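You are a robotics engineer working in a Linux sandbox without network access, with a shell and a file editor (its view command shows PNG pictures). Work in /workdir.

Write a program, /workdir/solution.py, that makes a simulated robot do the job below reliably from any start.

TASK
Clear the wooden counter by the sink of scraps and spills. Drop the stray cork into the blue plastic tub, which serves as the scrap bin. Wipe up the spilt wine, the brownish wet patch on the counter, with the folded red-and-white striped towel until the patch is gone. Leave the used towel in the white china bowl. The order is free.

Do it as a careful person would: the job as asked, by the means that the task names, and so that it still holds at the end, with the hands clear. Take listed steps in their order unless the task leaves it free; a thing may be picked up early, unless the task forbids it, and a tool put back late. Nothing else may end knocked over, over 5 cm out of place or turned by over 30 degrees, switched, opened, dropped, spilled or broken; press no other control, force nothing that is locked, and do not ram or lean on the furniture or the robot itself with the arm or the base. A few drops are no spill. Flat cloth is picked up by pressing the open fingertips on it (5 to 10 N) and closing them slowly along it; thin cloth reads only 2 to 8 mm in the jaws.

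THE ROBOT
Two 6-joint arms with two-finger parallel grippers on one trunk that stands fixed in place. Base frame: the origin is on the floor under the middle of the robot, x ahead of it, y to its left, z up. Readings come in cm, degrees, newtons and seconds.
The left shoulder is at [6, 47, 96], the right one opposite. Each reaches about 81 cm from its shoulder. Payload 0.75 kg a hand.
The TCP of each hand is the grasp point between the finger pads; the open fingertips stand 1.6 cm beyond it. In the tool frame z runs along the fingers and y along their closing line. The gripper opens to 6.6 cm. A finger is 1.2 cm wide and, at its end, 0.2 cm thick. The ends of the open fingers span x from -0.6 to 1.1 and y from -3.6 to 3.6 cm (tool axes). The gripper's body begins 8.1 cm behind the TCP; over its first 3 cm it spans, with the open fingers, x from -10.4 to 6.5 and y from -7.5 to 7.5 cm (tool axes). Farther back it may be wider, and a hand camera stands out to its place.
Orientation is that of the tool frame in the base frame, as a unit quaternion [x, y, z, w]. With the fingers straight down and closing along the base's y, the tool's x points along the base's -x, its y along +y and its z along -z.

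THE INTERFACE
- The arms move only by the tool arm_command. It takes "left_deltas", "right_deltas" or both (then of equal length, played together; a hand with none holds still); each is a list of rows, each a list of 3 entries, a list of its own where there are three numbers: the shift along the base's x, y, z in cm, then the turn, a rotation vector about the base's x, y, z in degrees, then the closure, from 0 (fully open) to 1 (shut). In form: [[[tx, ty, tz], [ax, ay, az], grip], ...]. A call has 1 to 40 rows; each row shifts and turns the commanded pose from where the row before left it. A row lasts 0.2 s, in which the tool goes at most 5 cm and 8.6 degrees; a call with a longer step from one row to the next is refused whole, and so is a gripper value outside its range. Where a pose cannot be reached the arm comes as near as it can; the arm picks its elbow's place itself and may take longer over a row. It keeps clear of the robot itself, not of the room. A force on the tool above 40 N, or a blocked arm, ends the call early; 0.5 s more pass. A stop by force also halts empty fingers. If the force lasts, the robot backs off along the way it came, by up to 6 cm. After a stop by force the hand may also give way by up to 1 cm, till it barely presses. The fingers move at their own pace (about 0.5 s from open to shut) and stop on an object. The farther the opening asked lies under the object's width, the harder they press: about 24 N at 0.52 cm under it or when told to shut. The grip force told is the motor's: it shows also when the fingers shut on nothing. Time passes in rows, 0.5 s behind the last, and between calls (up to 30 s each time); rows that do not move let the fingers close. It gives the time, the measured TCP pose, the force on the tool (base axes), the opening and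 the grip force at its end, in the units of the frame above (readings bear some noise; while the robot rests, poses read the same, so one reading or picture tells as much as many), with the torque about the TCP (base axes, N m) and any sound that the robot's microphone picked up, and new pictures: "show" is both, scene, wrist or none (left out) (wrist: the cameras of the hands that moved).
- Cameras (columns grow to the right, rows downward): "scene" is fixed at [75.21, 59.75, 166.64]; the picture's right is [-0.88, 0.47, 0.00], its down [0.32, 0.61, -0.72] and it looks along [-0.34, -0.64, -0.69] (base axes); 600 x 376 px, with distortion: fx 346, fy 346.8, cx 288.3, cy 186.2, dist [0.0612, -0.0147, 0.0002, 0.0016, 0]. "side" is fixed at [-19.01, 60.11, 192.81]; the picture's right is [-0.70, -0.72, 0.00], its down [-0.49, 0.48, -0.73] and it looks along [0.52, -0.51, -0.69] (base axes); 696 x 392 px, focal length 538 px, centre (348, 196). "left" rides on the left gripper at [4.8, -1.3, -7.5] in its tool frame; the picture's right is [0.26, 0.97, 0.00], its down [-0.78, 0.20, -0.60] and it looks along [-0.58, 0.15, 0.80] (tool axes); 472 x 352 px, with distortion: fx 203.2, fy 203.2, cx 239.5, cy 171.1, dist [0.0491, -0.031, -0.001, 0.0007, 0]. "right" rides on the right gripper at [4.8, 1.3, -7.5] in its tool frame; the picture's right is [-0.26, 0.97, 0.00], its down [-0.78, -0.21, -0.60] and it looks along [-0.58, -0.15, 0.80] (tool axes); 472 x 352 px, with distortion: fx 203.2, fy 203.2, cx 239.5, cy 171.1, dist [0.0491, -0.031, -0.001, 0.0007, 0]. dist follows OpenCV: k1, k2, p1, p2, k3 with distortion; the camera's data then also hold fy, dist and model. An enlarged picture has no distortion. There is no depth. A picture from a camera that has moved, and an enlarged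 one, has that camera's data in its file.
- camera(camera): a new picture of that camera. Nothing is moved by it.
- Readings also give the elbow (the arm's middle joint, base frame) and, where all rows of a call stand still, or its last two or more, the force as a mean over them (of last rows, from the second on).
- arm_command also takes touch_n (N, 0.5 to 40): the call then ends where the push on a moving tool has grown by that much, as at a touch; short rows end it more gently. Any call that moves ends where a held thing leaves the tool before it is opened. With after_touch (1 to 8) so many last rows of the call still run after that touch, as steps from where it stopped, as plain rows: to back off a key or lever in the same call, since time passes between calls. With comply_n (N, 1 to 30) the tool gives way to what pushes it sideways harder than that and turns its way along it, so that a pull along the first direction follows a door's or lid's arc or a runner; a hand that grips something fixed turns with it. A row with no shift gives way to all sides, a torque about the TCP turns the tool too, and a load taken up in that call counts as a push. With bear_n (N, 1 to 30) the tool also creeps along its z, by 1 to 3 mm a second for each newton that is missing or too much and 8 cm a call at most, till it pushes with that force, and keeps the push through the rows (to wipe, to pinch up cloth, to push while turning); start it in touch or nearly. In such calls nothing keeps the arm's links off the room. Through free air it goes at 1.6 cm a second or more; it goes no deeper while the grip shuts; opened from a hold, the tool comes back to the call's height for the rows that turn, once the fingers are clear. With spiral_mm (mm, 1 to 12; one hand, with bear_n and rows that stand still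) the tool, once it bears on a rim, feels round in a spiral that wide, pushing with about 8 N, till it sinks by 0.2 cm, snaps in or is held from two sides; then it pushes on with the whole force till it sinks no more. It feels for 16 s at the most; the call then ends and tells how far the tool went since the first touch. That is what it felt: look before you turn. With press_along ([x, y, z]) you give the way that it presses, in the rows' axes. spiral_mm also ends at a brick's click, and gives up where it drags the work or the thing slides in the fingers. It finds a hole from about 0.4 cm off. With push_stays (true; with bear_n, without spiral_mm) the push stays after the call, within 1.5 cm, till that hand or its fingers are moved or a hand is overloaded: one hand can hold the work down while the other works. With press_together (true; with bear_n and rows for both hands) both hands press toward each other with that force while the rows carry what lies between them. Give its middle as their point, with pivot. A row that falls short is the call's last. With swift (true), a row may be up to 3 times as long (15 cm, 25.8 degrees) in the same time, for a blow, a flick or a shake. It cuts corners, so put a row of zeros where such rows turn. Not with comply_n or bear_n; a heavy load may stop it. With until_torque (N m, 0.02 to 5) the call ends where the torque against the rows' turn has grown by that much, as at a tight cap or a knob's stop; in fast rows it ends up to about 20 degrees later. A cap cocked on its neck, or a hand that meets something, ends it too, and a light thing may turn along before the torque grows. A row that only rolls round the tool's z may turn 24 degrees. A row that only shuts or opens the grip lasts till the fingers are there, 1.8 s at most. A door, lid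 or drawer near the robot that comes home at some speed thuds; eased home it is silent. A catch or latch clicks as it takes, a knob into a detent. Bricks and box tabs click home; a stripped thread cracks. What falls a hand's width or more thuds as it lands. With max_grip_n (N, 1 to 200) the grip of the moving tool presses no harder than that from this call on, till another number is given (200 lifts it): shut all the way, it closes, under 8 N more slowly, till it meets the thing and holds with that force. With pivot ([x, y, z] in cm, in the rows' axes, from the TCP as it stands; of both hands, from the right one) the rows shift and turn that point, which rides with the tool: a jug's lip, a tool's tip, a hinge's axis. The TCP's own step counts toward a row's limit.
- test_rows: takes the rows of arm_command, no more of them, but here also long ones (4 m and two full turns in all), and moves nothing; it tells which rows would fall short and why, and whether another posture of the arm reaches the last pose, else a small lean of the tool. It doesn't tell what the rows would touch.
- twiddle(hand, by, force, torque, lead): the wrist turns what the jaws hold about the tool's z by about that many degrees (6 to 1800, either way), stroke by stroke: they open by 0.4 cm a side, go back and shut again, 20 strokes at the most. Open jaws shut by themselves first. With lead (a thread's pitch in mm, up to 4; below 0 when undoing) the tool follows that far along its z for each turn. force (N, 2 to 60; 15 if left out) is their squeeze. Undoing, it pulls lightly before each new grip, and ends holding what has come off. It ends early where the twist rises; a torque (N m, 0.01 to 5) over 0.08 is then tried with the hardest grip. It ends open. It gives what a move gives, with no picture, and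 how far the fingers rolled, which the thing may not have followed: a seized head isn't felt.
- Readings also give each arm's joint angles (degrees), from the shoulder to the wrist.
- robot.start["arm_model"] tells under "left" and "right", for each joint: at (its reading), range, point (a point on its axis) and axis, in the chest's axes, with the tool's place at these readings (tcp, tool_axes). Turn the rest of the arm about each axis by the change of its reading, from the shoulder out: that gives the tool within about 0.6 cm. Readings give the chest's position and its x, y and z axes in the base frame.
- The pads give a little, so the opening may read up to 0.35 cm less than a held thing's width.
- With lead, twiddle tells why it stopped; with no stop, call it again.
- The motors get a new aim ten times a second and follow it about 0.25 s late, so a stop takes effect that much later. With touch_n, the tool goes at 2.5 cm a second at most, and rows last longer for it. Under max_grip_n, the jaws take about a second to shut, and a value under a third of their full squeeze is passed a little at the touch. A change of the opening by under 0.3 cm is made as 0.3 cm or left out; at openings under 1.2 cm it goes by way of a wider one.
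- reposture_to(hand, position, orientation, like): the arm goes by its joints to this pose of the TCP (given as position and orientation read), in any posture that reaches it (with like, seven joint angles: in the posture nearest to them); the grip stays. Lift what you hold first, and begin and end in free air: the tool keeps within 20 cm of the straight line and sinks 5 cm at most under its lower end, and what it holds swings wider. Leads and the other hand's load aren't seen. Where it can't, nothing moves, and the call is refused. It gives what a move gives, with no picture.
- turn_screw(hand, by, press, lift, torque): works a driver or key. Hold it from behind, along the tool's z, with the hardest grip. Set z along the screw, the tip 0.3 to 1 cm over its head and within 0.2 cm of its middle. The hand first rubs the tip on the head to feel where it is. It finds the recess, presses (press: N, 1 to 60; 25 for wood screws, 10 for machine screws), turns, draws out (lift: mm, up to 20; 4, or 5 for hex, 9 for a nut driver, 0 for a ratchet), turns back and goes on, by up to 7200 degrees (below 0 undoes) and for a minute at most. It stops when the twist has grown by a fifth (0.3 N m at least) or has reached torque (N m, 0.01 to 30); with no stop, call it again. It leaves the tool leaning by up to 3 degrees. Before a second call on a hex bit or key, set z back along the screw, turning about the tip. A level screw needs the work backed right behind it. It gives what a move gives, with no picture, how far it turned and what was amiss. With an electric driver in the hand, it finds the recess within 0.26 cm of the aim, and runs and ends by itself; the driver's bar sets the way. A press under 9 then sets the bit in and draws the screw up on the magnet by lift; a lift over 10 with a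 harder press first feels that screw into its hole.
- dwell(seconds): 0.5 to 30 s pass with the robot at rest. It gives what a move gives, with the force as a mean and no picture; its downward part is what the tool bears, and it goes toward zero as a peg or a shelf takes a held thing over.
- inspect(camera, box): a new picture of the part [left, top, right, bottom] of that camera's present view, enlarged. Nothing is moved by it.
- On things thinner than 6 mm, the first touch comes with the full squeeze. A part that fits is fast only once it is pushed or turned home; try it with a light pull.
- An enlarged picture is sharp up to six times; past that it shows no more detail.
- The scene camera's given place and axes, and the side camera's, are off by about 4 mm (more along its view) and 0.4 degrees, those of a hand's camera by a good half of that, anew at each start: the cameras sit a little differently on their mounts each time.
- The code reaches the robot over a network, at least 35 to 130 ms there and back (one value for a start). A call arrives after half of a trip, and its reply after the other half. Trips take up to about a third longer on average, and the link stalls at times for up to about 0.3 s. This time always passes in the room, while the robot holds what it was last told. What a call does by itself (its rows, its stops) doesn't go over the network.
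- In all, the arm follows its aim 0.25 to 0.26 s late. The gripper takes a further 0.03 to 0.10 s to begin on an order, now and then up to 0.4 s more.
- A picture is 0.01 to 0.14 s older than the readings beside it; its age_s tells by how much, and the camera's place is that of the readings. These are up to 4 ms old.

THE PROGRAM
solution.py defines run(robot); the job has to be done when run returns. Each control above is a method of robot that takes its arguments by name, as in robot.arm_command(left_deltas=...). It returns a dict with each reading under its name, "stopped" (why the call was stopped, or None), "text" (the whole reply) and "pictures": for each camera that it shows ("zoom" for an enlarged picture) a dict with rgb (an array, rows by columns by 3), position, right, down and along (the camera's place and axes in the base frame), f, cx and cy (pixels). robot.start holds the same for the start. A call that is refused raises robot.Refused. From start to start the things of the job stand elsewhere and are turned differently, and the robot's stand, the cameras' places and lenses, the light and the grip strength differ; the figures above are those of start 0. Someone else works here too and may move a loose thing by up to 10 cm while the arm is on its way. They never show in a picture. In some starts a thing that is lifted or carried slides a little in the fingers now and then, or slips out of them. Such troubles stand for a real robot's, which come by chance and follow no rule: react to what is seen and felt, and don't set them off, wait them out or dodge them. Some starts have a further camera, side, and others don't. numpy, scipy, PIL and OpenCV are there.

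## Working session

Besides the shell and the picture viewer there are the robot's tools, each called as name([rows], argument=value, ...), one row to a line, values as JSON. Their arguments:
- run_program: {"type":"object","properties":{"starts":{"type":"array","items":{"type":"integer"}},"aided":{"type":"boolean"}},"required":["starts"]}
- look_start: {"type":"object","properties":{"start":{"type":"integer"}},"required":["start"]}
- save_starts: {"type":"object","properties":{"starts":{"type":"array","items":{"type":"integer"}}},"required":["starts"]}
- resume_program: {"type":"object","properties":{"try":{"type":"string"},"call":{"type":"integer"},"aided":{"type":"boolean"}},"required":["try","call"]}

Start 0 reads:
t: 0.0
left_position: [30.66, 17.83, 117.24]
left_orientation: [0.0, 1.0, 0.004, -0.003]
left_ft_force: [0.6, 0.3, -0.8]
left_torque: [-0.06, 0.01, -0.01]
left_width: 6.59
left_grip_force: 0.0
left_joint angles: [49.8, 10.4, 0.0, 54.4, 0.0, 115.9, 49.7]
left_elbow: [13.3, 38.38, 124.39]
right_position: [30.04, -47.02, 115.81]
right_orientation: [0.002, 1.0, 0.0, -0.004]
right_ft_force: [-0.4, -0.6, 0.3]
right_torque: [0.01, 0.02, 0.01]
right_width: 6.59
right_grip_force: 0.0
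right_joint angles: [-0.1, -19.2, 0.0, 90.8, 0.0, 108.9, 0.1]
right_elbow: [1.7, -46.97, 126.29]
chest position: [0.02, 0.01, 96.01]
chest axes: [[1.0, 0.0, 0.0], [0.0, 1.0, 0.0], [0.0, 0.0, 1.0]]
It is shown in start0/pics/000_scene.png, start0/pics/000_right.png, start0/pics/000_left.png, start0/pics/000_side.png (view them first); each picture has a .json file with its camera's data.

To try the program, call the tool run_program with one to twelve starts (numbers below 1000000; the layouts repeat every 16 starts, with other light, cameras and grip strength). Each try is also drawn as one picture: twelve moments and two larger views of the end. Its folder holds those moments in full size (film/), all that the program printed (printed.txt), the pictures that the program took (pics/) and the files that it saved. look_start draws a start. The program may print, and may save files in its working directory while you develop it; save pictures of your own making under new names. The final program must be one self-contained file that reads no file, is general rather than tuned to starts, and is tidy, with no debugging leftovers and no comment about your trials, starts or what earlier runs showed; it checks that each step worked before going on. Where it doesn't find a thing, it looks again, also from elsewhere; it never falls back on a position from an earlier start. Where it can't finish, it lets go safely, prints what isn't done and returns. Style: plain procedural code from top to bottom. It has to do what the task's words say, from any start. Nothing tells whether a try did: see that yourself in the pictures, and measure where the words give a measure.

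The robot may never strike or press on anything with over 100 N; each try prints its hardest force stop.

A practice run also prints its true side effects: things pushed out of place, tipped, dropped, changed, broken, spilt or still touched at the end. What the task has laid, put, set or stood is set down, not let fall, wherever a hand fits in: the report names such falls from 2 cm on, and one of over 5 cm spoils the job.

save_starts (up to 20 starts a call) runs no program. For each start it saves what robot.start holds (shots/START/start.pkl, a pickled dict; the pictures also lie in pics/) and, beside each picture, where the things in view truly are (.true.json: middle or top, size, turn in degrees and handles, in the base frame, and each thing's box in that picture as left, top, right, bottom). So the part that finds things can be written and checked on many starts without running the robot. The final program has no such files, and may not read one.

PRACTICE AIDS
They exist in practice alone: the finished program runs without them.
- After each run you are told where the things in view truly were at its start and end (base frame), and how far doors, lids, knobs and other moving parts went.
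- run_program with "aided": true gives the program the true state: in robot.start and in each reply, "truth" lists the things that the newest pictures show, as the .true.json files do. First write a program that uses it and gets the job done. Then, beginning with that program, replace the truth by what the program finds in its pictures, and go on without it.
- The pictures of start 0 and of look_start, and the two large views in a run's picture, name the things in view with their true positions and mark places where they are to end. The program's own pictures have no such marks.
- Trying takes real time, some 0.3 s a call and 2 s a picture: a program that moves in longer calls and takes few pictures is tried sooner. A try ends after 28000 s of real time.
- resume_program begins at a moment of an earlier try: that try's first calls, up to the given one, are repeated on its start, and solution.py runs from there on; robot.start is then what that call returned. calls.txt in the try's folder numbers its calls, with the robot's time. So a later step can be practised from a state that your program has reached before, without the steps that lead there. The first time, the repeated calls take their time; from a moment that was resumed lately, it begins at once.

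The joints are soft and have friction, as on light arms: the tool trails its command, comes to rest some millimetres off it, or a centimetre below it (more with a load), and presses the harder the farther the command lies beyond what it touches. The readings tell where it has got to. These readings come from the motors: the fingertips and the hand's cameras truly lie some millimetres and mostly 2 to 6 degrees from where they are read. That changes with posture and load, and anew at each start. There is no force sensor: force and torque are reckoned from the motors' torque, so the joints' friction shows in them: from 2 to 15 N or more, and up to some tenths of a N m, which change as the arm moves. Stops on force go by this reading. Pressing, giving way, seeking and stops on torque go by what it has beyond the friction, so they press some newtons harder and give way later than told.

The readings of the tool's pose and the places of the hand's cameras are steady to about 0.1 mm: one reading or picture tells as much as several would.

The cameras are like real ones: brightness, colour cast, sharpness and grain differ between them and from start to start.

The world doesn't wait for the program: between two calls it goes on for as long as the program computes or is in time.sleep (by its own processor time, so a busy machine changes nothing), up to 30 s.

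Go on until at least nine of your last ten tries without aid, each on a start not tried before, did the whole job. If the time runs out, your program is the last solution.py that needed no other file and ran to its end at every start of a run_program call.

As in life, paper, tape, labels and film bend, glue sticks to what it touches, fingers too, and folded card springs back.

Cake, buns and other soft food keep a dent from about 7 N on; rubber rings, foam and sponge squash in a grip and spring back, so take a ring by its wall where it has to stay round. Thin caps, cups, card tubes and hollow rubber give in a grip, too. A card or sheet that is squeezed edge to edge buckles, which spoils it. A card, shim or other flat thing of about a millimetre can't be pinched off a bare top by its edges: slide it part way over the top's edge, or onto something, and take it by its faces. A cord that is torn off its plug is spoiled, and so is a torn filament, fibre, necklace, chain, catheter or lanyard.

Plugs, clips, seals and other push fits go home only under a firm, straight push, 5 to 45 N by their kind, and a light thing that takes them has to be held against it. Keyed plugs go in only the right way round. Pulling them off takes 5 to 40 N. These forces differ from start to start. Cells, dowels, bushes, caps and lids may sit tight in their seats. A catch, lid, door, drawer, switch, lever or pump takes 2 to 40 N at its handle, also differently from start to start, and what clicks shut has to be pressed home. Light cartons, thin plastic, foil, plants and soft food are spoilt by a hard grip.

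```bash
cd /workdir; ls -laR . | head -50; cat start0/pics/*.json; nproc; free -g; python3 -c "import cv2,numpy,scipy;print(cv2.__version__,numpy.__version__,scipy.__version__)"
```

```text
.:
total 16
drwxr-xr-x  4 agent agent 4096 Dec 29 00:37 .
drwxr-xr-x 22 root  root  4096 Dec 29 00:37 ..
drwxr-xr-x  2 agent agent 4096 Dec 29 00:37 pics
drwxr-xr-x  3 agent agent 4096 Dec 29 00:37 start0

./pics:
total 8
drwxr-xr-x 2 agent agent 4096 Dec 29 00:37 .
drwxr-xr-x 4 agent agent 4096 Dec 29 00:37 ..

./start0:
total 12
drwxr-xr-x 3 agent agent 4096 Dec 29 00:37 .
drwxr-xr-x 4 agent agent 4096 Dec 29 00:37 ..
drwxr-xr-x 2 agent agent 4096 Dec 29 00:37 pics

./start0/pics:
total 1256
drwxr-xr-x 2 agent agent   4096 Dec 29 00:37 .
drwxr-xr-x 3 agent agent   4096 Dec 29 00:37 ..
-rw-r--r-- 1 agent agent    271 Jan  1  1970 000_left.json
-rw-r--r-- 1 agent agent 229517 Jan  1  1970 000_left.png
-rw-r--r-- 1 agent agent    272 Jan  1  1970 000_right.json
-rw-r--r-- 1 agent agent 236244 Jan  1  1970 000_right.png
-rw-r--r-- 1 agent agent    272 Jan  1  1970 000_scene.json
-rw-r--r-- 1 agent agent 348252 Jan  1  1970 000_scene.png
-rw-r--r-- 1 agent agent    198 Jan  1  1970 000_side.json
-rw-r--r-- 1 agent agent 436775 Jan  1  1970 000_side.png
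{"position": [25.93, 16.49, 124.8], "right": [-0.2551, 0.9668, 0.0105], "down": [0.7786, 0.1989, 0.5952], "along": [0.5733, 0.1601, -0.8035], "f": 203.2, "cx": 239.5, "cy": 171.1, "fy": 203.2, "dist": [0.0491, -0.031, -0.001, 0.0007, 0], "model": "radial", "age_s": 0.04}{"position": [25.39, -45.78, 123.39], "right": [0.2593, 0.9658, -0.0], "down": [0.7785, -0.2089, 0.5919], "along": [0.5717, -0.1536, -0.806], "f": 203.2, "cx": 239.5, "cy": 171.1, "fy": 203.2, "dist": [0.0491, -0.031, -0.001, 0.0007, 0], "model": "radial", "age_s": 0.026}{"position": [75.21, 59.75, 166.64], "right": [-0.883, 0.4693, 0.0], "down": [0.3239, 0.6095, -0.7236], "along": [-0.3396, -0.639, -0.6902], "f": 346.0, "cx": 288.3, "cy": 186.2, "fy": 346.8, "dist": [0.0612, -0.0147, 0.0002, 0.0016, 0], "model": "radial", "age_s": 0.051}{"position": [-19.01, 60.11, 192.81], "right": [-0.6966, -0.7175, 0.0], "down": [-0.4916, 0.4774, -0.7283], "along": [0.5225, -0.5073, -0.6853], "f": 538.5, "cx": 348.0, "cy": 196.0, "age_s": 0.105}2
               total        used        free      shared  buff/cache   available
Mem:               3           0           3           0           0           3
Swap:              0           0           0
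4.12.0 2.3.5 1.16.1
```

View /workdir/start0/pics/000_scene.png

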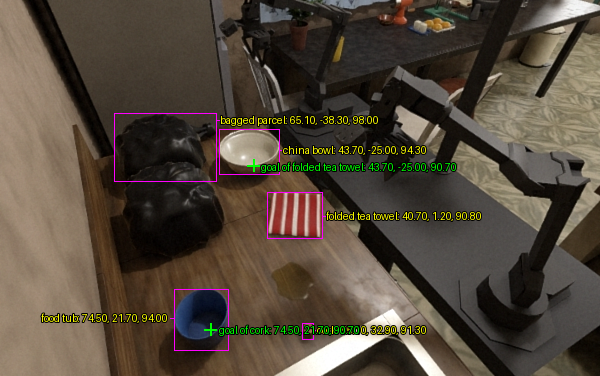

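View /workdir/start0/pics/000_side.png

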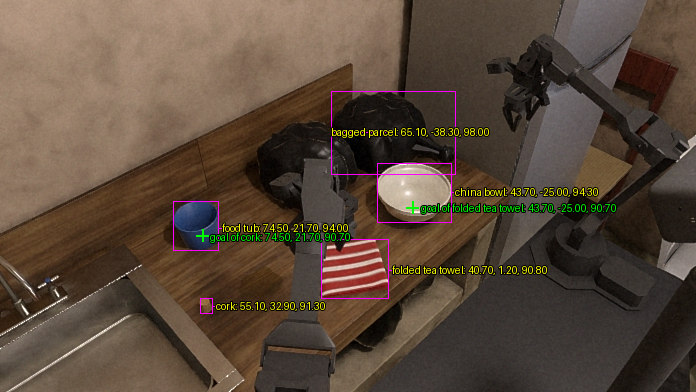

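View /workdir/start0/pics/000_left.png

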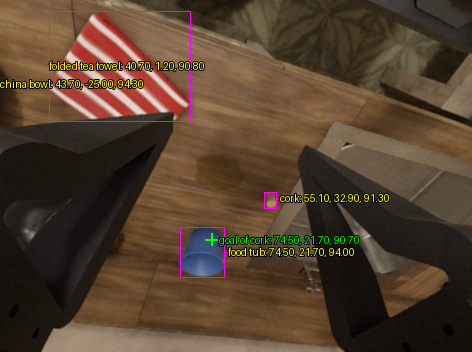

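View /workdir/start0/pics/000_right.png

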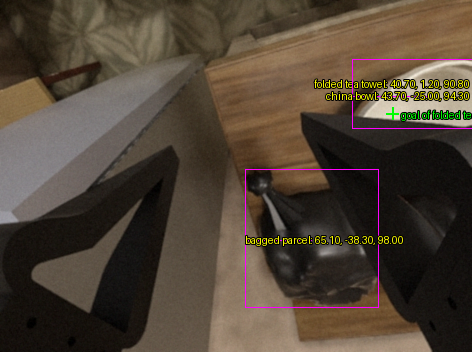

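save_starts(starts=[0,1,2,3,4,5,6,7,8,9,10,11,12,13,14,15])

```text
shots/0: start.pkl, pics/000_scene.true.json, pics/000_right.true.json, pics/000_left.true.json, pics/000_side.true.json
shots/1: start.pkl, pics/000_scene.true.json, pics/000_right.true.json, pics/000_left.true.json, pics/000_side.true.json
shots/2: start.pkl, pics/000_scene.true.json, pics/000_right.true.json, pics/000_left.true.json, pics/000_side.true.json
shots/3: start.pkl, pics/000_scene.true.json, pics/000_right.true.json, pics/000_left.true.json, pics/000_side.true.json
shots/4: start.pkl, pics/000_scene.true.json, pics/000_right.true.json, pics/000_left.true.json, pics/000_side.true.json
shots/5: start.pkl, pics/000_scene.true.json, pics/000_right.true.json, pics/000_left.true.json, pics/000_side.true.json
shots/6: start.pkl, pics/000_scene.true.json, pics/000_right.true.json, pics/000_left.true.json, pics/000_side.true.json
shots/7: start.pkl, pics/000_scene.true.json, pics/000_right.true.json, pics/000_left.true.json, pics/000_side.true.json
shots/8: start.pkl, pics/000_scene.true.json, pics/000_right.true.json, pics/000_left.true.json, pics/000_side.true.json
shots/9: start.pkl, pics/000_scene.true.json, pics/000_right.true.json, pics/000_left.true.json, pics/000_side.true.json
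shots/10: start.pkl, pics/000_scene.true.json, pics/000_right.true.json, pics/000_left.true.json, pics/000_side.true.json
shots/11: start.pkl, pics/000_scene.true.json, pics/000_right.true.json, pics/000_left.true.json, pics/000_side.true.json
shots/12: start.pkl, pics/000_scene.true.json, pics/000_right.true.json, pics/000_left.true.json, pics/000_side.true.json
shots/13: start.pkl, pics/000_scene.true.json, pics/000_right.true.json, pics/000_left.true.json, pics/000_side.true.json
shots/14: start.pkl, pics/000_scene.true.json, pics/000_right.true.json, pics/000_left.true.json, pics/000_side.true.json
shots/15: start.pkl, pics/000_scene.true.json, pics/000_right.true.json, pics/000_left.true.json, pics/000_side.true.json
```

```bash
cd /workdir; ls -R shots/0; for f in shots/0/pics/*.true.json; do echo $f; cat $f; echo; done; python3 -c "
import pickle,numpy as np,pprint
s=pickle.load(open('shots/0/start.pkl','rb'))
for k,v in s.items():
    if k=='pictures':
        for c,p in v.items():
            print(c,{a:(b.shape if a=='rgb' else b) for a,b in p.items()})
    else: print(k,':',v)
"
```

```text
shots/0:
pics
start.pkl

shots/0/pics:
000_left.json
000_left.png
000_left.true.json
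000_right.json
000_right.png
000_right.true.json
000_scene.json
000_scene.png
000_scene.true.json
000_side.json
000_side.png
000_side.true.json
shots/0/pics/000_left.true.json
{"time_s": 0.0, "things": [{"name": "cork", "centre": [55.1, 32.9, 91.3], "size": [2.6, 2.6, 2.6], "yaw": -58.0, "tilt": 0, "foot_top_z": [90.0, 92.6], "box": [264, 192, 276, 208]}, {"name": "food tub", "centre": [74.5, 21.7, 94.0], "size": [10.8, 10.8, 8.0], "yaw": -111.0, "tilt": 0, "foot_top_z": [90.0, 98.0], "box": [180, 227, 224, 277]}, {"name": "folded tea towel", "centre": [40.7, 1.2, 90.8], "size": [15.8, 16.4, 1.7], "yaw": -33.0, "tilt": 0, "foot_top_z": [89.9, 91.7], "box": [49, 11, 190, 121]}, {"name": "china bowl", "centre": [43.7, -25.0, 94.3], "size": [19.4, 18.4, 8.5], "yaw": -90.0, "tilt": 0, "foot_top_z": [90.0, 98.5], "box": [-41, 44, -8, 125]}, {"name": "bagged parcel", "centre": [65.1, -38.3, 98.0], "size": [25.5, 34.8, 16.0], "yaw": -90.0, "tilt": 0, "foot_top_z": [90.0, 106.0]}]}
shots/0/pics/000_right.true.json
{"time_s": 0.0, "things": [{"name": "cork", "centre": [55.1, 32.9, 91.3], "size": [2.6, 2.6, 2.6], "yaw": -58.0, "tilt": 0, "foot_top_z": [90.0, 92.6]}, {"name": "food tub", "centre": [74.5, 21.7, 94.0], "size": [10.8, 10.8, 8.0], "yaw": -111.0, "tilt": 0, "foot_top_z": [90.0, 98.0]}, {"name": "folded tea towel", "centre": [40.7, 1.2, 90.8], "size": [15.8, 16.4, 1.7], "yaw": -33.0, "tilt": 0, "foot_top_z": [89.9, 91.7], "box": [497, 54, 521, 111]}, {"name": "china bowl", "centre": [43.7, -25.0, 94.3], "size": [19.4, 18.4, 8.5], "yaw": -90.0, "tilt": 0, "foot_top_z": [90.0, 98.5], "box": [352, 59, 506, 128]}, {"name": "bagged parcel", "centre": [65.1, -38.3, 98.0], "size": [25.5, 34.8, 16.0], "yaw": -90.0, "tilt": 0, "foot_top_z": [90.0, 106.0], "box": [245, 169, 378, 307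]}]}
shots/0/pics/000_scene.true.json
{"time_s": 0.0, "things": [{"name": "cork", "centre": [55.1, 32.9, 91.3], "size": [2.6, 2.6, 2.6], "yaw": -58.0, "tilt": 0, "foot_top_z": [90.0, 92.6], "box": [302, 323, 313, 339]}, {"name": "food tub", "centre": [74.5, 21.7, 94.0], "size": [10.8, 10.8, 8.0], "yaw": -111.0, "tilt": 0, "foot_top_z": [90.0, 98.0], "box": [174, 289, 228, 350]}, {"name": "folded tea towel", "centre": [40.7, 1.2, 90.8], "size": [15.8, 16.4, 1.7], "yaw": -33.0, "tilt": 0, "foot_top_z": [89.9, 91.7], "box": [267, 192, 322, 238]}, {"name": "china bowl", "centre": [43.7, -25.0, 94.3], "size": [19.4, 18.4, 8.5], "yaw": -90.0, "tilt": 0, "foot_top_z": [90.0, 98.5], "box": [219, 129, 279, 174]}, {"name": "bagged parcel", "centre": [65.1, -38.3, 98.0], "size": [25.5, 34.8, 16.0], "yaw": -90.0, "tilt": 0, "foot_top_z": [90.0, 106.0], "box": [114, 113, 216, 181]}]}
shots/0/pics/000_side.true.json
{"time_s": 0.0, "things": [{"name": "cork", "centre": [55.1, 32.9, 91.3], "size": [2.6, 2.6, 2.6], "yaw": -58.0, "tilt": 0, "foot_top_z": [90.0, 92.6], "box": [200, 298, 212, 313]}, {"name": "food tub", "centre": [74.5, 21.7, 94.0], "size": [10.8, 10.8, 8.0], "yaw": -111.0, "tilt": 0, "foot_top_z": [90.0, 98.0], "box": [173, 201, 218, 250]}, {"name": "folded tea towel", "centre": [40.7, 1.2, 90.8], "size": [15.8, 16.4, 1.7], "yaw": -33.0, "tilt": 0, "foot_top_z": [89.9, 91.7], "box": [321, 239, 388, 298]}, {"name": "china bowl", "centre": [43.7, -25.0, 94.3], "size": [19.4, 18.4, 8.5], "yaw": -90.0, "tilt": 0, "foot_top_z": [90.0, 98.5], "box": [377, 163, 451, 222]}, {"name": "bagged parcel", "centre": [65.1, -38.3, 98.0], "size": [25.5, 34.8, 16.0], "yaw": -90.0, "tilt": 0, "foot_top_z": [90.0, 106.0], "box": [331, 91, 455, 174]}]}
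stopped : None
text : t: 0.0
left_position: [30.66, 17.83, 117.24]
left_orientation: [0.0, 1.0, 0.004, -0.003]
left_ft_force: [0.6, 0.3, -0.8]
left_torque: [-0.06, 0.01, -0.01]
left_width: 6.59
left_grip_force: 0.0
left_joint angles: [49.8, 10.4, 0.0, 54.4, 0.0, 115.9, 49.7]
left_elbow: [13.3, 38.38, 124.39]
right_position: [30.04, -47.02, 115.81]
right_orientation: [0.002, 1.0, 0.0, -0.004]
right_ft_force: [-0.4, -0.6, 0.3]
right_torque: [0.01, 0.02, 0.01]
right_width: 6.59
right_grip_force: 0.0
right_joint angles: [-0.1, -19.2, 0.0, 90.8, 0.0, 108.9, 0.1]
right_elbow: [1.7, -46.97, 126.29]
chest position: [0.02, 0.01, 96.01]
chest axes: [[1.0, 0.0, 0.0], [0.0, 1.0, 0.0], [0.0, 0.0, 1.0]]
t : 0.0
left_position : [30.66, 17.83, 117.24]
left_orientation : [0.0, 1.0, 0.004, -0.003]
left_ft_force : [0.6, 0.3, -0.8]
left_torque : [-0.06, 0.01, -0.01]
left_width : 6.59
left_grip_force : 0.0
left_joint angles : [49.8, 10.4, 0.0, 54.4, 0.0, 115.9, 49.7]
left_elbow : [13.3, 38.38, 124.39]
right_position : [30.04, -47.02, 115.81]
right_orientation : [0.002, 1.0, 0.0, -0.004]
right_ft_force : [-0.4, -0.6, 0.3]
right_torque : [0.01, 0.02, 0.01]
right_width : 6.59
right_grip_force : 0.0
right_joint angles : [-0.1, -19.2, 0.0, 90.8, 0.0, 108.9, 0.1]
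right_elbow : [1.7, -46.97, 126.29]
chest position : [0.02, 0.01, 96.01]
chest axes : [[1.0, 0.0, 0.0], [0.0, 1.0, 0.0], [0.0, 0.0, 1.0]]
scene {'position': array([ 75.21,  59.75, 166.64]), 'right': array([-0.883 ,  0.4693,  0.    ]), 'down': array([ 0.3239,  0.6095, -0.7236]), 'along': array([-0.3396, -0.639 , -0.6902]), 'f': 346.0, 'cx': 288.3, 'cy': 186.2, 'fy': 346.8, 'dist': array([ 0.0612, -0.0147,  0.0002,  0.0016,  0.    ]), 'model': 'radial', 'age_s': 0.051, 'rgb': (376, 600, 3)}
right {'position': array([ 25.39, -45.78, 123.39]), 'right': array([ 0.2593,  0.9658, -0.    ]), 'down': array([ 0.7785, -0.2089,  0.5919]), 'along': array([ 0.5717, -0.1536, -0.806 ]), 'f': 203.2, 'cx': 239.5, 'cy': 171.1, 'fy': 203.2, 'dist': array([ 0.0491, -0.031 , -0.001 ,  0.0007,  0.    ]), 'model': 'radial', 'age_s': 0.026, 'rgb': (352, 472, 3)}
left {'position': array([ 25.93,  16.49, 124.8 ]), 'right': array([-0.2551,  0.9668,  0.0105]), 'down': array([0.7786, 0.1989, 0.5952]), 'along': array([ 0.5733,  0.1601, -0.8035]), 'f': 203.2, 'cx': 239.5, 'cy': 171.1, 'fy': 203.2, 'dist': array([ 0.0491, -0.031 , -0.001 ,  0.0007,  0.    ]), 'model': 'radial', 'age_s': 0.04, 'rgb': (352, 472, 3)}
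side {'position': array([-19.01,  60.11, 192.81]), 'right': array([-0.6966, -0.7175,  0.    ]), 'down': array([-0.4916,  0.4774, -0.7283]), 'along': array([ 0.5225, -0.5073, -0.6853]), 'f': 538.5, 'cx': 348.0, 'cy': 196.0, 'age_s': 0.105, 'rgb': (392, 696, 3)}
arm_model : {'left': {'at': [49.81, 10.39, 0.0, 54.37, -0.04, 115.86, 49.71], 'range': [[-175.0, 175.0], [-104.0, 70.0], [0.0, 0.0], [2.0, 178.0], [-175.0, 175.0], [-105.0, 126.0], [-175.0, 175.0]], 'point': [[6.0, 47.0, -4.8], [6.0, 47.0, 0.0], [6.0, 47.0, 0.0], [13.27, 38.39, 28.43], [24.94, 24.57, 36.96], [30.78, 17.66, 41.23], [30.71, 17.75, 30.75]], 'axis': [[0.0, 0.0, -1.0], [0.764, 0.6453, 0.0], [0.0, 0.0, 0.0], [0.764, 0.6453, 0.0], [-0.5836, 0.691, -0.4265], [0.7638, 0.6455, 0.0006], [0.0065, -0.0086, 0.9999]], 'slides': [False, False, False, False, False, False, False], 'tcp': [30.66, 17.83, 21.25], 'tool_axes': [[-1.0, 0.0007, 0.0057], [0.0008, 1.0, 0.0086], [-0.0057, 0.0086, -0.9999]]}, 'right': {'at': [-0.06, -19.24, 0.0, 90.77, 0.02, 108.9, 0.1], 'range': [[-175.0, 175.0], [-104.0, 70.0], [0.0, 0.0], [2.0, 178.0], [-175.0, 175.0], [-105.0, 126.0], [-175.0, 175.0]], 'point': [[6.0, -47.0, -4.81], [6.0, -47.0, 0.0], [6.0, -47.0, 0.0], [1.74, -47.0, 30.29], [20.71, -47.01, 36.62], [30.19, -47.02, 39.79], [30.11, -47.02, 29.32]], 'axis': [[0.0, 0.0, 1.0], [0.001, 1.0, 0.0], [0.0, 0.0, 0.0], [0.001, 1.0, 0.0], [0.9485, -0.0009, 0.3168], [0.0009, 1.0, 0.0003], [-0.0076, 0.0003, -1.0]], 'slides': [False, False, False, False, False, False, False], 'tcp': [30.05, -47.02, 19.82], 'tool_axes': [[-1.0, 0.0035, 0.0068], [0.0035, 1.0, 0.0003], [-0.0068, 0.0003, -1.0]]}}
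```

```bash
cd /workdir; mkdir -p dev; cat > dev/summ.py <<'E'
import pickle,json,sys,numpy as np,os
from PIL import Image
starts=[int(a) for a in sys.argv[1:]]
for i in starts:
    s=pickle.load(open(f'shots/{i}/start.pkl','rb'))
    t=json.load(open(f'shots/{i}/pics/000_scene.true.json'))
    print(i,list(s['pictures']),'L',s['left_position'],'R',s['right_position'],'scene',s['pictures']['scene']['position'],s['pictures']['scene']['along'],s['pictures']['scene']['f'], 'sh',s['arm_model']['left']['point'][1], s['chest position'])
    for th in t['things']:
        print('    ',th['name'],th['centre'],th['size'],th['yaw'],th['tilt'],th['foot_top_z'])
E
python3 dev/summ.py $(seq 0 15)
cat > dev/mont.py <<'E'
import pickle,sys,numpy as np
from PIL import Image,ImageDraw
cam=sys.argv[1]; out=sys.argv[2]; starts=[int(a) for a in sys.argv[3:]]
ims=[]
for i in starts:
    s=pickle.load(open(f'shots/{i}/start.pkl','rb'))
    if cam in s['pictures']:
        im=Image.fromarray(s['pictures'][cam]['rgb']); ImageDraw.Draw(im).text((5,5),str(i),fill=(255,255,0)); ims.append(im)
w=max(i.width for i in ims);h=max(i.height for i in ims)
n=3; M=Image.new('RGB',(w*n,h*((len(ims)+n-1)//n)))
for k,im in enumerate(ims): M.paste(im,((k%n)*w,(k//n)*h))
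M.save(out)
E
python3 dev/mont.py scene dev/m1.png 0 1 2 3 4 5 6 7 8; python3 dev/mont.py scene dev/m2.png 9 10 11 12 13 14 15
```

```text
0 ['scene', 'right', 'left', 'side'] L [30.66, 17.83, 117.24] R [30.04, -47.02, 115.81] scene [ 75.21  59.75 166.64] [-0.3396 -0.639  -0.6902] 346.0 sh [6.0, 47.0, 0.0] [0.02, 0.01, 96.01]
     cork [55.1, 32.9, 91.3] [2.6, 2.6, 2.6] -58.0 0 [90.0, 92.6]
     food tub [74.5, 21.7, 94.0] [10.8, 10.8, 8.0] -111.0 0 [90.0, 98.0]
     folded tea towel [40.7, 1.2, 90.8] [15.8, 16.4, 1.7] -33.0 0 [89.9, 91.7]
     china bowl [43.7, -25.0, 94.3] [19.4, 18.4, 8.5] -90.0 0 [90.0, 98.5]
     bagged parcel [65.1, -38.3, 98.0] [25.5, 34.8, 16.0] -90.0 0 [90.0, 106.0]
1 ['scene', 'right', 'left', 'side'] L [26.02, 13.02, 117.19] R [30.02, -47.02, 115.82] scene [ 41.04 -66.84 179.92] [-0.0256  0.6486 -0.7607] 377.6 sh [6.0, 47.0, 0.0] [-0.01, 0.0, 95.98]
     cork [43.0, 13.6, 91.3] [2.6, 2.6, 2.6] 167.0 0 [90.0, 92.6]
     food tub [73.5, 24.6, 94.0] [10.8, 10.8, 8.0] 67.0 0 [90.0, 98.0]
     folded tea towel [38.6, -4.9, 90.8] [15.8, 16.4, 1.7] -36.0 0 [89.9, 91.7]
     china bowl [40.0, -28.4, 94.3] [19.4, 18.4, 8.5] -90.0 0 [90.0, 98.5]
     bagged parcel [61.4, -41.7, 98.0] [25.5, 34.8, 16.0] -90.0 0 [90.0, 106.0]
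2 ['scene', 'right', 'left', 'side'] L [28.02, 21.77, 117.34] R [30.06, -47.0, 115.83] scene [ 22.44 -58.44 181.6 ] [ 0.1749  0.6254 -0.7605] 399.1 sh [6.0, 47.0, 0.0] [-0.0, 0.01, 95.99]
     cork [48.6, 29.1, 91.3] [2.6, 2.6, 2.6] 110.0 0 [90.0, 92.6]
     food tub [74.4, 20.4, 94.0] [10.8, 10.8, 8.0] 1.0 0 [90.0, 98.0]
     folded tea towel [37.1, 0.9, 90.8] [15.8, 16.4, 1.7] -90.0 0 [89.9, 91.7]
     china bowl [42.5, -25.0, 94.3] [19.4, 18.4, 8.5] -90.0 0 [90.0, 98.5]
     bagged parcel [63.9, -38.3, 98.0] [25.5, 34.8, 16.0] -90.0 0 [90.0, 106.0]
3 ['scene', 'right', 'left', 'side'] L [27.04, 10.57, 117.11] R [26.58, -11.74, 117.18] scene [ 62.48  52.55 166.05] [-0.2555 -0.6717 -0.6954] 334.4 sh [6.0, 47.0, 0.0] [-0.02, 0.02, 95.99]
     cork [41.6, 13.6, 91.3] [2.6, 2.6, 2.6] -131.0 0 [90.0, 92.6]
     food tub [69.5, 15.7, 94.0] [10.8, 10.8, 8.0] -16.0 0 [90.0, 98.0]
     folded tea towel [43.1, -8.5, 90.8] [15.8, 16.4, 1.7] 93.0 0 [89.9, 91.7]
     china bowl [40.0, -36.8, 94.3] [19.4, 18.4, 8.5] -90.0 0 [90.0, 98.5]
4 ['scene', 'right', 'left', 'side'] L [30.06, 47.02, 116.79] R [25.49, -13.87, 117.21] scene [ 74.59  68.76 169.68] [-0.4046 -0.6801 -0.6114] 456.0 sh [6.0, 47.0, 0.0] [0.0, 0.01, 96.0]
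     cork [40.5, 18.3, 91.3] [2.6, 2.6, 2.6] 179.0 0 [90.0, 92.6]
     food tub [70.6, 11.2, 94.0] [10.8, 10.8, 8.0] 149.0 0 [90.0, 98.0]
     folded tea towel [39.3, -7.7, 90.8] [15.8, 16.4, 1.7] -95.0 0 [89.9, 91.7]
     china bowl [41.2, -35.0, 94.3] [19.4, 18.4, 8.5] -90.0 0 [90.0, 98.5]
5 ['scene', 'right', 'left', 'side'] L [30.06, 46.96, 116.7] R [26.12, -12.71, 117.18] scene [ 62.89 -79.97 209.53] [-0.1851  0.5257 -0.8303] 508.3 sh [6.0, 47.0, 0.0] [0.02, -0.0, 96.0]
     cork [44.7, 7.8, 91.3] [2.6, 2.6, 2.6] 88.0 0 [90.0, 92.6]
     food tub [65.7, 14.1, 94.0] [10.8, 10.8, 8.0] 107.0 0 [90.0, 98.0]
     folded tea towel [42.3, -14.1, 90.8] [15.8, 16.4, 1.7] 89.0 0 [89.9, 91.7]
     china bowl [40.0, -37.0, 94.3] [19.4, 18.4, 8.5] -90.0 0 [90.0, 98.5]
6 ['scene', 'right', 'left', 'side'] L [26.19, 12.61, 117.19] R [30.08, -46.97, 115.85] scene [ 65.42 -59.81 185.2 ] [-0.246   0.515  -0.8212] 422.4 sh [6.0, 47.0, 0.0] [0.0, 0.01, 96.0]
     cork [41.0, 24.3, 91.3] [2.6, 2.6, 2.6] -104.0 0 [90.0, 92.6]
     food tub [68.9, 12.3, 94.0] [10.8, 10.8, 8.0] -137.0 0 [90.0, 98.0]
     folded tea towel [44.5, -7.2, 90.8] [15.8, 16.4, 1.7] 123.0 0 [89.9, 91.7]
     china bowl [42.0, -30.0, 94.3] [19.4, 18.4, 8.5] -90.0 0 [90.0, 98.5]
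     bagged parcel [63.4, -43.3, 98.0] [25.5, 34.8, 16.0] -90.0 0 [90.0, 106.0]
7 ['scene', 'right', 'left', 'side'] L [26.18, 12.56, 117.21] R [26.65, -11.52, 117.17] scene [ 42.81  41.89 185.41] [ 0.0511 -0.5479 -0.835 ] 367.5 sh [6.0, 47.0, 0.0] [0.01, 0.0, 96.0]
     cork [36.1, 20.1, 91.3] [2.6, 2.6, 2.6] -48.0 0 [90.0, 92.6]
     food tub [69.8, 15.5, 94.0] [10.8, 10.8, 8.0] 75.0 0 [90.0, 98.0]
     folded tea towel [38.5, -13.1, 90.8] [15.8, 16.4, 1.7] 65.0 0 [89.9, 91.7]
     china bowl [40.0, -35.8, 94.3] [19.4, 18.4, 8.5] -90.0 0 [90.0, 98.5]
8 ['scene', 'right', 'left', 'side'] L [26.18, 12.45, 117.2] R [30.05, -47.02, 115.84] scene [ 57.6   56.09 176.34] [-0.1694 -0.6406 -0.749 ] 344.7 sh [6.0, 47.0, 0.0] [-0.01, 0.01, 96.01]
     cork [38.3, 23.4, 91.3] [2.6, 2.6, 2.6] 162.0 0 [90.0, 92.6]
     food tub [74.7, 18.6, 94.0] [10.8, 10.8, 8.0] 133.0 0 [90.0, 98.0]
     folded tea towel [41.0, -12.2, 90.8] [15.8, 16.4, 1.7] 79.0 0 [89.9, 91.7]
     china bowl [39.1, -35.0, 94.3] [19.4, 18.4, 8.5] -90.0 0 [90.0, 98.5]
     bagged parcel [60.5, -48.3, 98.0] [25.5, 34.8, 16.0] -90.0 0 [90.0, 106.0]
9 ['scene', 'right', 'left', 'side'] L [27.38, 9.73, 117.11] R [26.24, -12.46, 117.19] scene [ 67.19  79.25 191.73] [-0.2008 -0.6941 -0.6913] 476.7 sh [6.0, 47.0, 0.0] [0.0, -0.0, 96.0]
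     cork [51.3, 18.2, 91.3] [2.6, 2.6, 2.6] 65.0 0 [90.0, 92.6]
     food tub [66.2, 20.3, 94.0] [10.8, 10.8, 8.0] -26.0 0 [90.0, 98.0]
     folded tea towel [40.2, -14.4, 90.8] [15.8, 16.4, 1.7] 90.0 0 [89.9, 91.7]
     china bowl [40.0, -38.5, 94.3] [19.4, 18.4, 8.5] -90.0 0 [90.0, 98.5]
10 ['scene', 'right', 'left', 'side'] L [27.1, 10.47, 117.16] R [26.57, -11.62, 117.13] scene [ 42.69  52.7  171.86] [ 0.0863 -0.6666 -0.7404] 353.8 sh [6.0, 47.0, 0.0] [-0.01, 0.0, 96.0]
     cork [55.9, 23.9, 91.3] [2.6, 2.6, 2.6] -88.0 0 [90.0, 92.6]
     food tub [67.7, 8.6, 94.0] [10.8, 10.8, 8.0] -154.0 0 [90.0, 98.0]
     folded tea towel [39.7, -6.3, 90.8] [15.8, 16.4, 1.7] -57.0 0 [89.9, 91.7]
     china bowl [40.0, -32.9, 94.3] [19.4, 18.4, 8.5] -90.0 0 [90.0, 98.5]
11 ['scene', 'right', 'left', 'side'] L [30.02, 47.06, 116.85] R [27.17, -10.23, 117.2] scene [ 58.17  65.6  176.58] [-0.2128 -0.6755 -0.706 ] 374.7 sh [6.0, 47.0, 0.0] [0.01, 0.01, 96.01]
     cork [33.7, 8.9, 91.3] [2.6, 2.6, 2.6] 117.0 0 [90.0, 92.6]
     food tub [66.3, 19.9, 94.0] [10.8, 10.8, 8.0] 5.0 0 [90.0, 98.0]
     folded tea towel [39.5, -10.6, 90.8] [15.8, 16.4, 1.7] 139.0 0 [89.9, 91.7]
     china bowl [40.0, -36.9, 94.3] [19.4, 18.4, 8.5] -90.0 0 [90.0, 98.5]
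12 ['scene', 'right', 'left', 'side'] L [29.0, 20.46, 117.27] R [30.06, -46.95, 115.8] scene [ 67.66 -58.77 182.02] [-0.2577  0.5582 -0.7887] 430.1 sh [6.0, 47.0, 0.0] [-0.02, -0.01, 95.99]
     cork [51.5, 33.9, 91.3] [2.6, 2.6, 2.6] -67.0 0 [90.0, 92.6]
     food tub [73.7, 26.1, 94.0] [10.8, 10.8, 8.0] -166.0 0 [90.0, 98.0]
     folded tea towel [43.4, 2.2, 90.8] [15.8, 16.4, 1.7] -69.0 0 [89.9, 91.7]
     china bowl [41.6, -25.0, 94.3] [19.4, 18.4, 8.5] -90.0 0 [90.0, 98.5]
     bagged parcel [63.0, -38.3, 98.0] [25.5, 34.8, 16.0] -90.0 0 [90.0, 106.0]
13 ['scene', 'right', 'left', 'side'] L [26.29, 12.31, 117.16] R [30.02, -46.99, 115.85] scene [ 75.44  61.97 156.05] [-0.3778 -0.708  -0.5967] 352.8 sh [6.0, 47.0, 0.0] [0.01, 0.0, 96.0]
     cork [41.2, 20.6, 91.3] [2.6, 2.6, 2.6] -79.0 0 [90.0, 92.6]
     food tub [73.6, 20.1, 94.0] [10.8, 10.8, 8.0] 112.0 0 [90.0, 98.0]
     folded tea towel [43.1, 0.7, 90.8] [15.8, 16.4, 1.7] -89.0 0 [89.9, 91.7]
     china bowl [40.0, -28.1, 94.3] [19.4, 18.4, 8.5] -90.0 0 [90.0, 98.5]
     bagged parcel [61.4, -41.4, 98.0] [25.5, 34.8, 16.0] -90.0 0 [90.0, 106.0]
14 ['scene', 'right', 'left', 'side'] L [27.35, 9.75, 117.22] R [27.02, -10.58, 117.17] scene [ 59.15  38.79 179.59] [-0.2304 -0.5051 -0.8317] 321.6 sh [6.0, 47.0, 0.0] [0.01, 0.0, 95.99]
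     cork [44.7, 14.8, 91.3] [2.6, 2.6, 2.6] -129.0 0 [90.0, 92.6]
     food tub [68.8, 15.7, 94.0] [10.8, 10.8, 8.0] -22.0 0 [90.0, 98.0]
     folded tea towel [39.4, -14.9, 90.8] [15.8, 16.4, 1.7] -91.0 0 [89.9, 91.7]
     china bowl [40.0, -36.1, 94.3] [19.4, 18.4, 8.5] -90.0 0 [90.0, 98.5]
15 ['scene', 'right', 'left', 'side'] L [29.27, 20.05, 117.24] R [30.07, -47.05, 115.84] scene [ 56.    56.7  174.42] [-0.0568 -0.6675 -0.7424] 361.8 sh [6.0, 47.0, 0.0] [-0.0, 0.01, 95.99]
     cork [36.5, 26.7, 91.3] [2.6, 2.6, 2.6] 4.0 0 [90.0, 92.6]
     food tub [71.6, 21.7, 94.0] [10.8, 10.8, 8.0] 95.0 0 [90.0, 98.0]
     folded tea towel [38.2, -2.5, 90.8] [15.8, 16.4, 1.7] 130.0 0 [89.9, 91.7]
     china bowl [42.9, -30.0, 94.3] [19.4, 18.4, 8.5] -90.0 0 [90.0, 98.5]
     bagged parcel [64.3, -43.3, 98.0] [25.5, 34.8, 16.0] -90.0 0 [90.0, 106.0]
```

View /workdir/dev/m1.png

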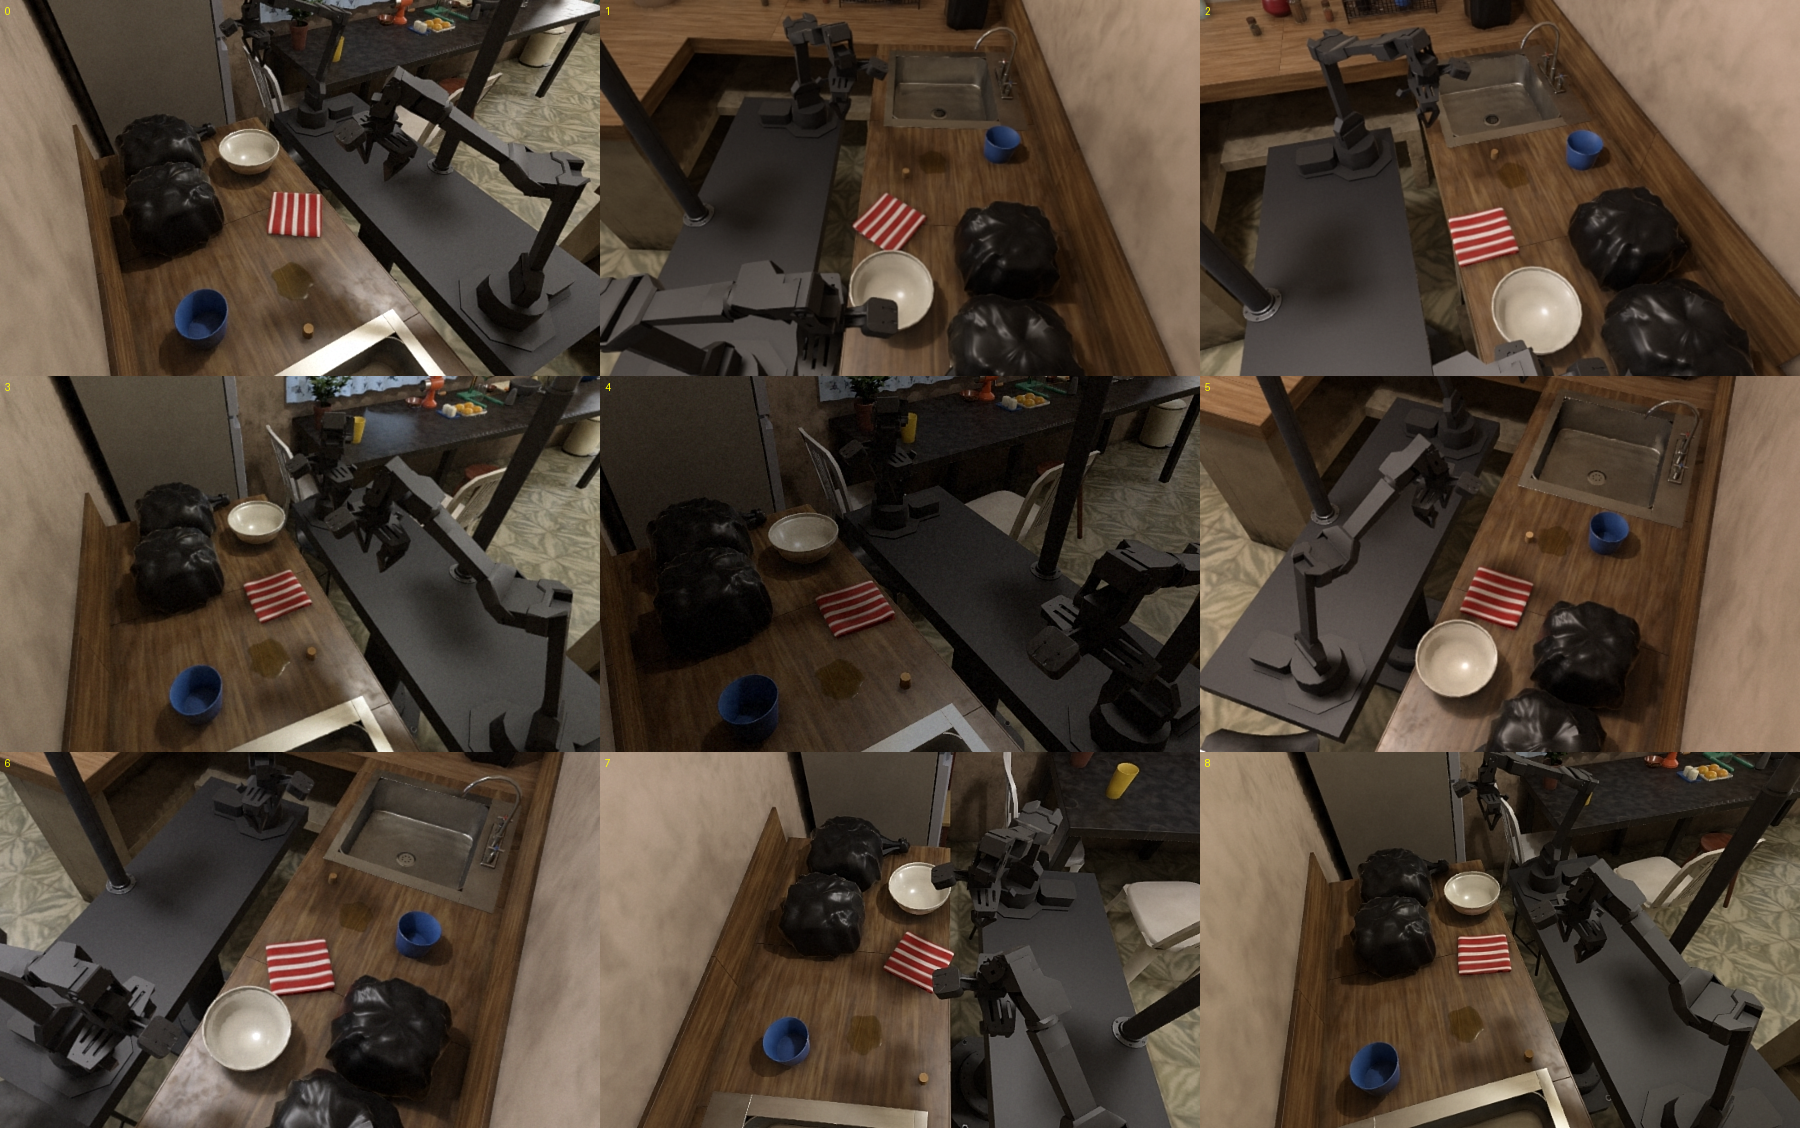

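View /workdir/dev/m2.png

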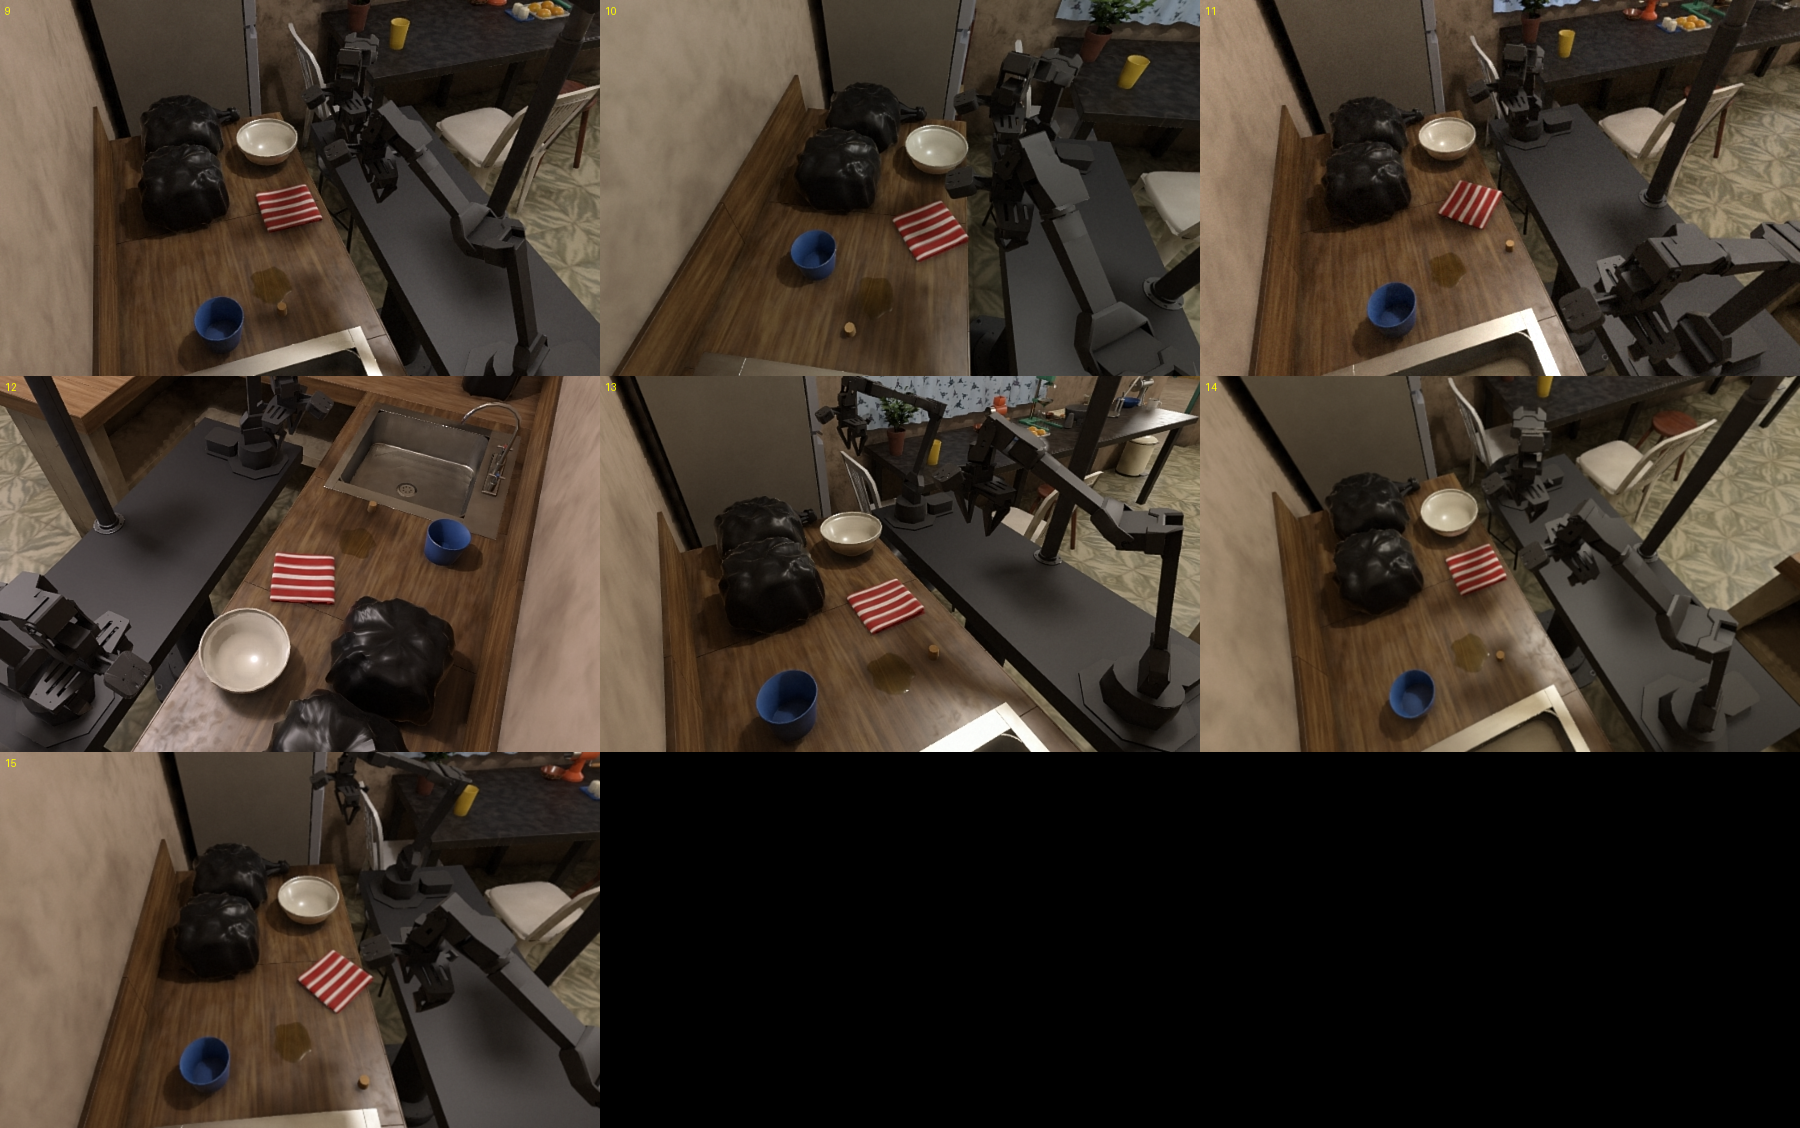

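```bash
cd /workdir; python3 dev/mont.py side dev/m1.png 0 1 2 3 4 5 6 7 8; python3 dev/mont.py left dev/m2.png 0 1 2 3 4 5 6 7 8 9 10 11; python3 -c "
import pickle
for i in range(16):
    s=pickle.load(open(f'shots/{i}/start.pkl','rb'))
    p=s['pictures']
    print(i,p['side']['position'],p['side']['f'],p['left']['f'],p['left']['cx'],p['left']['cy'],p['left']['dist'],p['left']['rgb'].shape,p['scene']['rgb'].shape)
"
```

```text
0 [-19.01  60.11 192.81] 538.5 203.2 239.5 171.1 [ 0.0491 -0.031  -0.001   0.0007  0.    ] (352, 472, 3) (376, 600, 3)
1 [ 75.41  44.93 179.92] 336.0 203.2 239.5 171.1 [ 0.0491 -0.031  -0.001   0.0007  0.    ] (352, 472, 3) (376, 600, 3)
2 [ -4.73  47.85 159.35] 481.1 203.2 239.5 171.1 [ 0.0491 -0.031  -0.001   0.0007  0.    ] (352, 472, 3) (376, 600, 3)
3 [ 28.7  -76.76 166.14] 383.2 203.2 239.5 171.1 [ 0.0491 -0.031  -0.001   0.0007  0.    ] (352, 472, 3) (376, 600, 3)
4 [ 68.35 -53.35 184.28] 399.9 203.2 239.5 171.1 [ 0.0491 -0.031  -0.001   0.0007  0.    ] (352, 472, 3) (376, 600, 3)
5 [  4.42 -64.04 167.51] 400.5 203.2 239.5 171.1 [ 0.0491 -0.031  -0.001   0.0007  0.    ] (352, 472, 3) (376, 600, 3)
6 [ 47.39  42.19 185.2 ] 398.6 203.2 239.5 171.1 [ 0.0491 -0.031  -0.001   0.0007  0.    ] (352, 472, 3) (376, 600, 3)
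7 [ 74.96 -83.3  210.77] 538.5 203.2 239.5 171.1 [ 0.0491 -0.031  -0.001   0.0007  0.    ] (352, 472, 3) (376, 600, 3)
8 [ 64.2  -75.61 176.34] 452.3 203.2 239.5 171.1 [ 0.0491 -0.031  -0.001   0.0007  0.    ] (352, 472, 3) (376, 600, 3)
9 [ 27.8  -74.37 168.75] 360.4 203.2 239.5 171.1 [ 0.0491 -0.031  -0.001   0.0007  0.    ] (352, 472, 3) (376, 600, 3)
10 [ 70.26 -64.59 171.85] 462.5 203.2 239.5 171.1 [ 0.0491 -0.031  -0.001   0.0007  0.    ] (352, 472, 3) (376, 600, 3)
11 [ 72.53 -55.74 179.84] 373.8 203.2 239.5 171.1 [ 0.0491 -0.031  -0.001   0.0007  0.    ] (352, 472, 3) (376, 600, 3)
12 [ 52.55  73.41 154.85] 374.3 203.2 239.5 171.1 [ 0.0491 -0.031  -0.001   0.0007  0.    ] (352, 472, 3) (376, 600, 3)
13 [ 44.06 131.83 193.78] 538.5 203.2 239.5 171.1 [ 0.0491 -0.031  -0.001   0.0007  0.    ] (352, 472, 3) (376, 600, 3)
14 [ 27.35 -75.4  166.06] 383.8 203.2 239.5 171.1 [ 0.0491 -0.031  -0.001   0.0007  0.    ] (352, 472, 3) (376, 600, 3)
15 [ 33.14 -75.5  174.42] 426.1 203.2 239.5 171.1 [ 0.0491 -0.031  -0.001   0.0007  0.    ] (352, 472, 3) (376, 600, 3)
```

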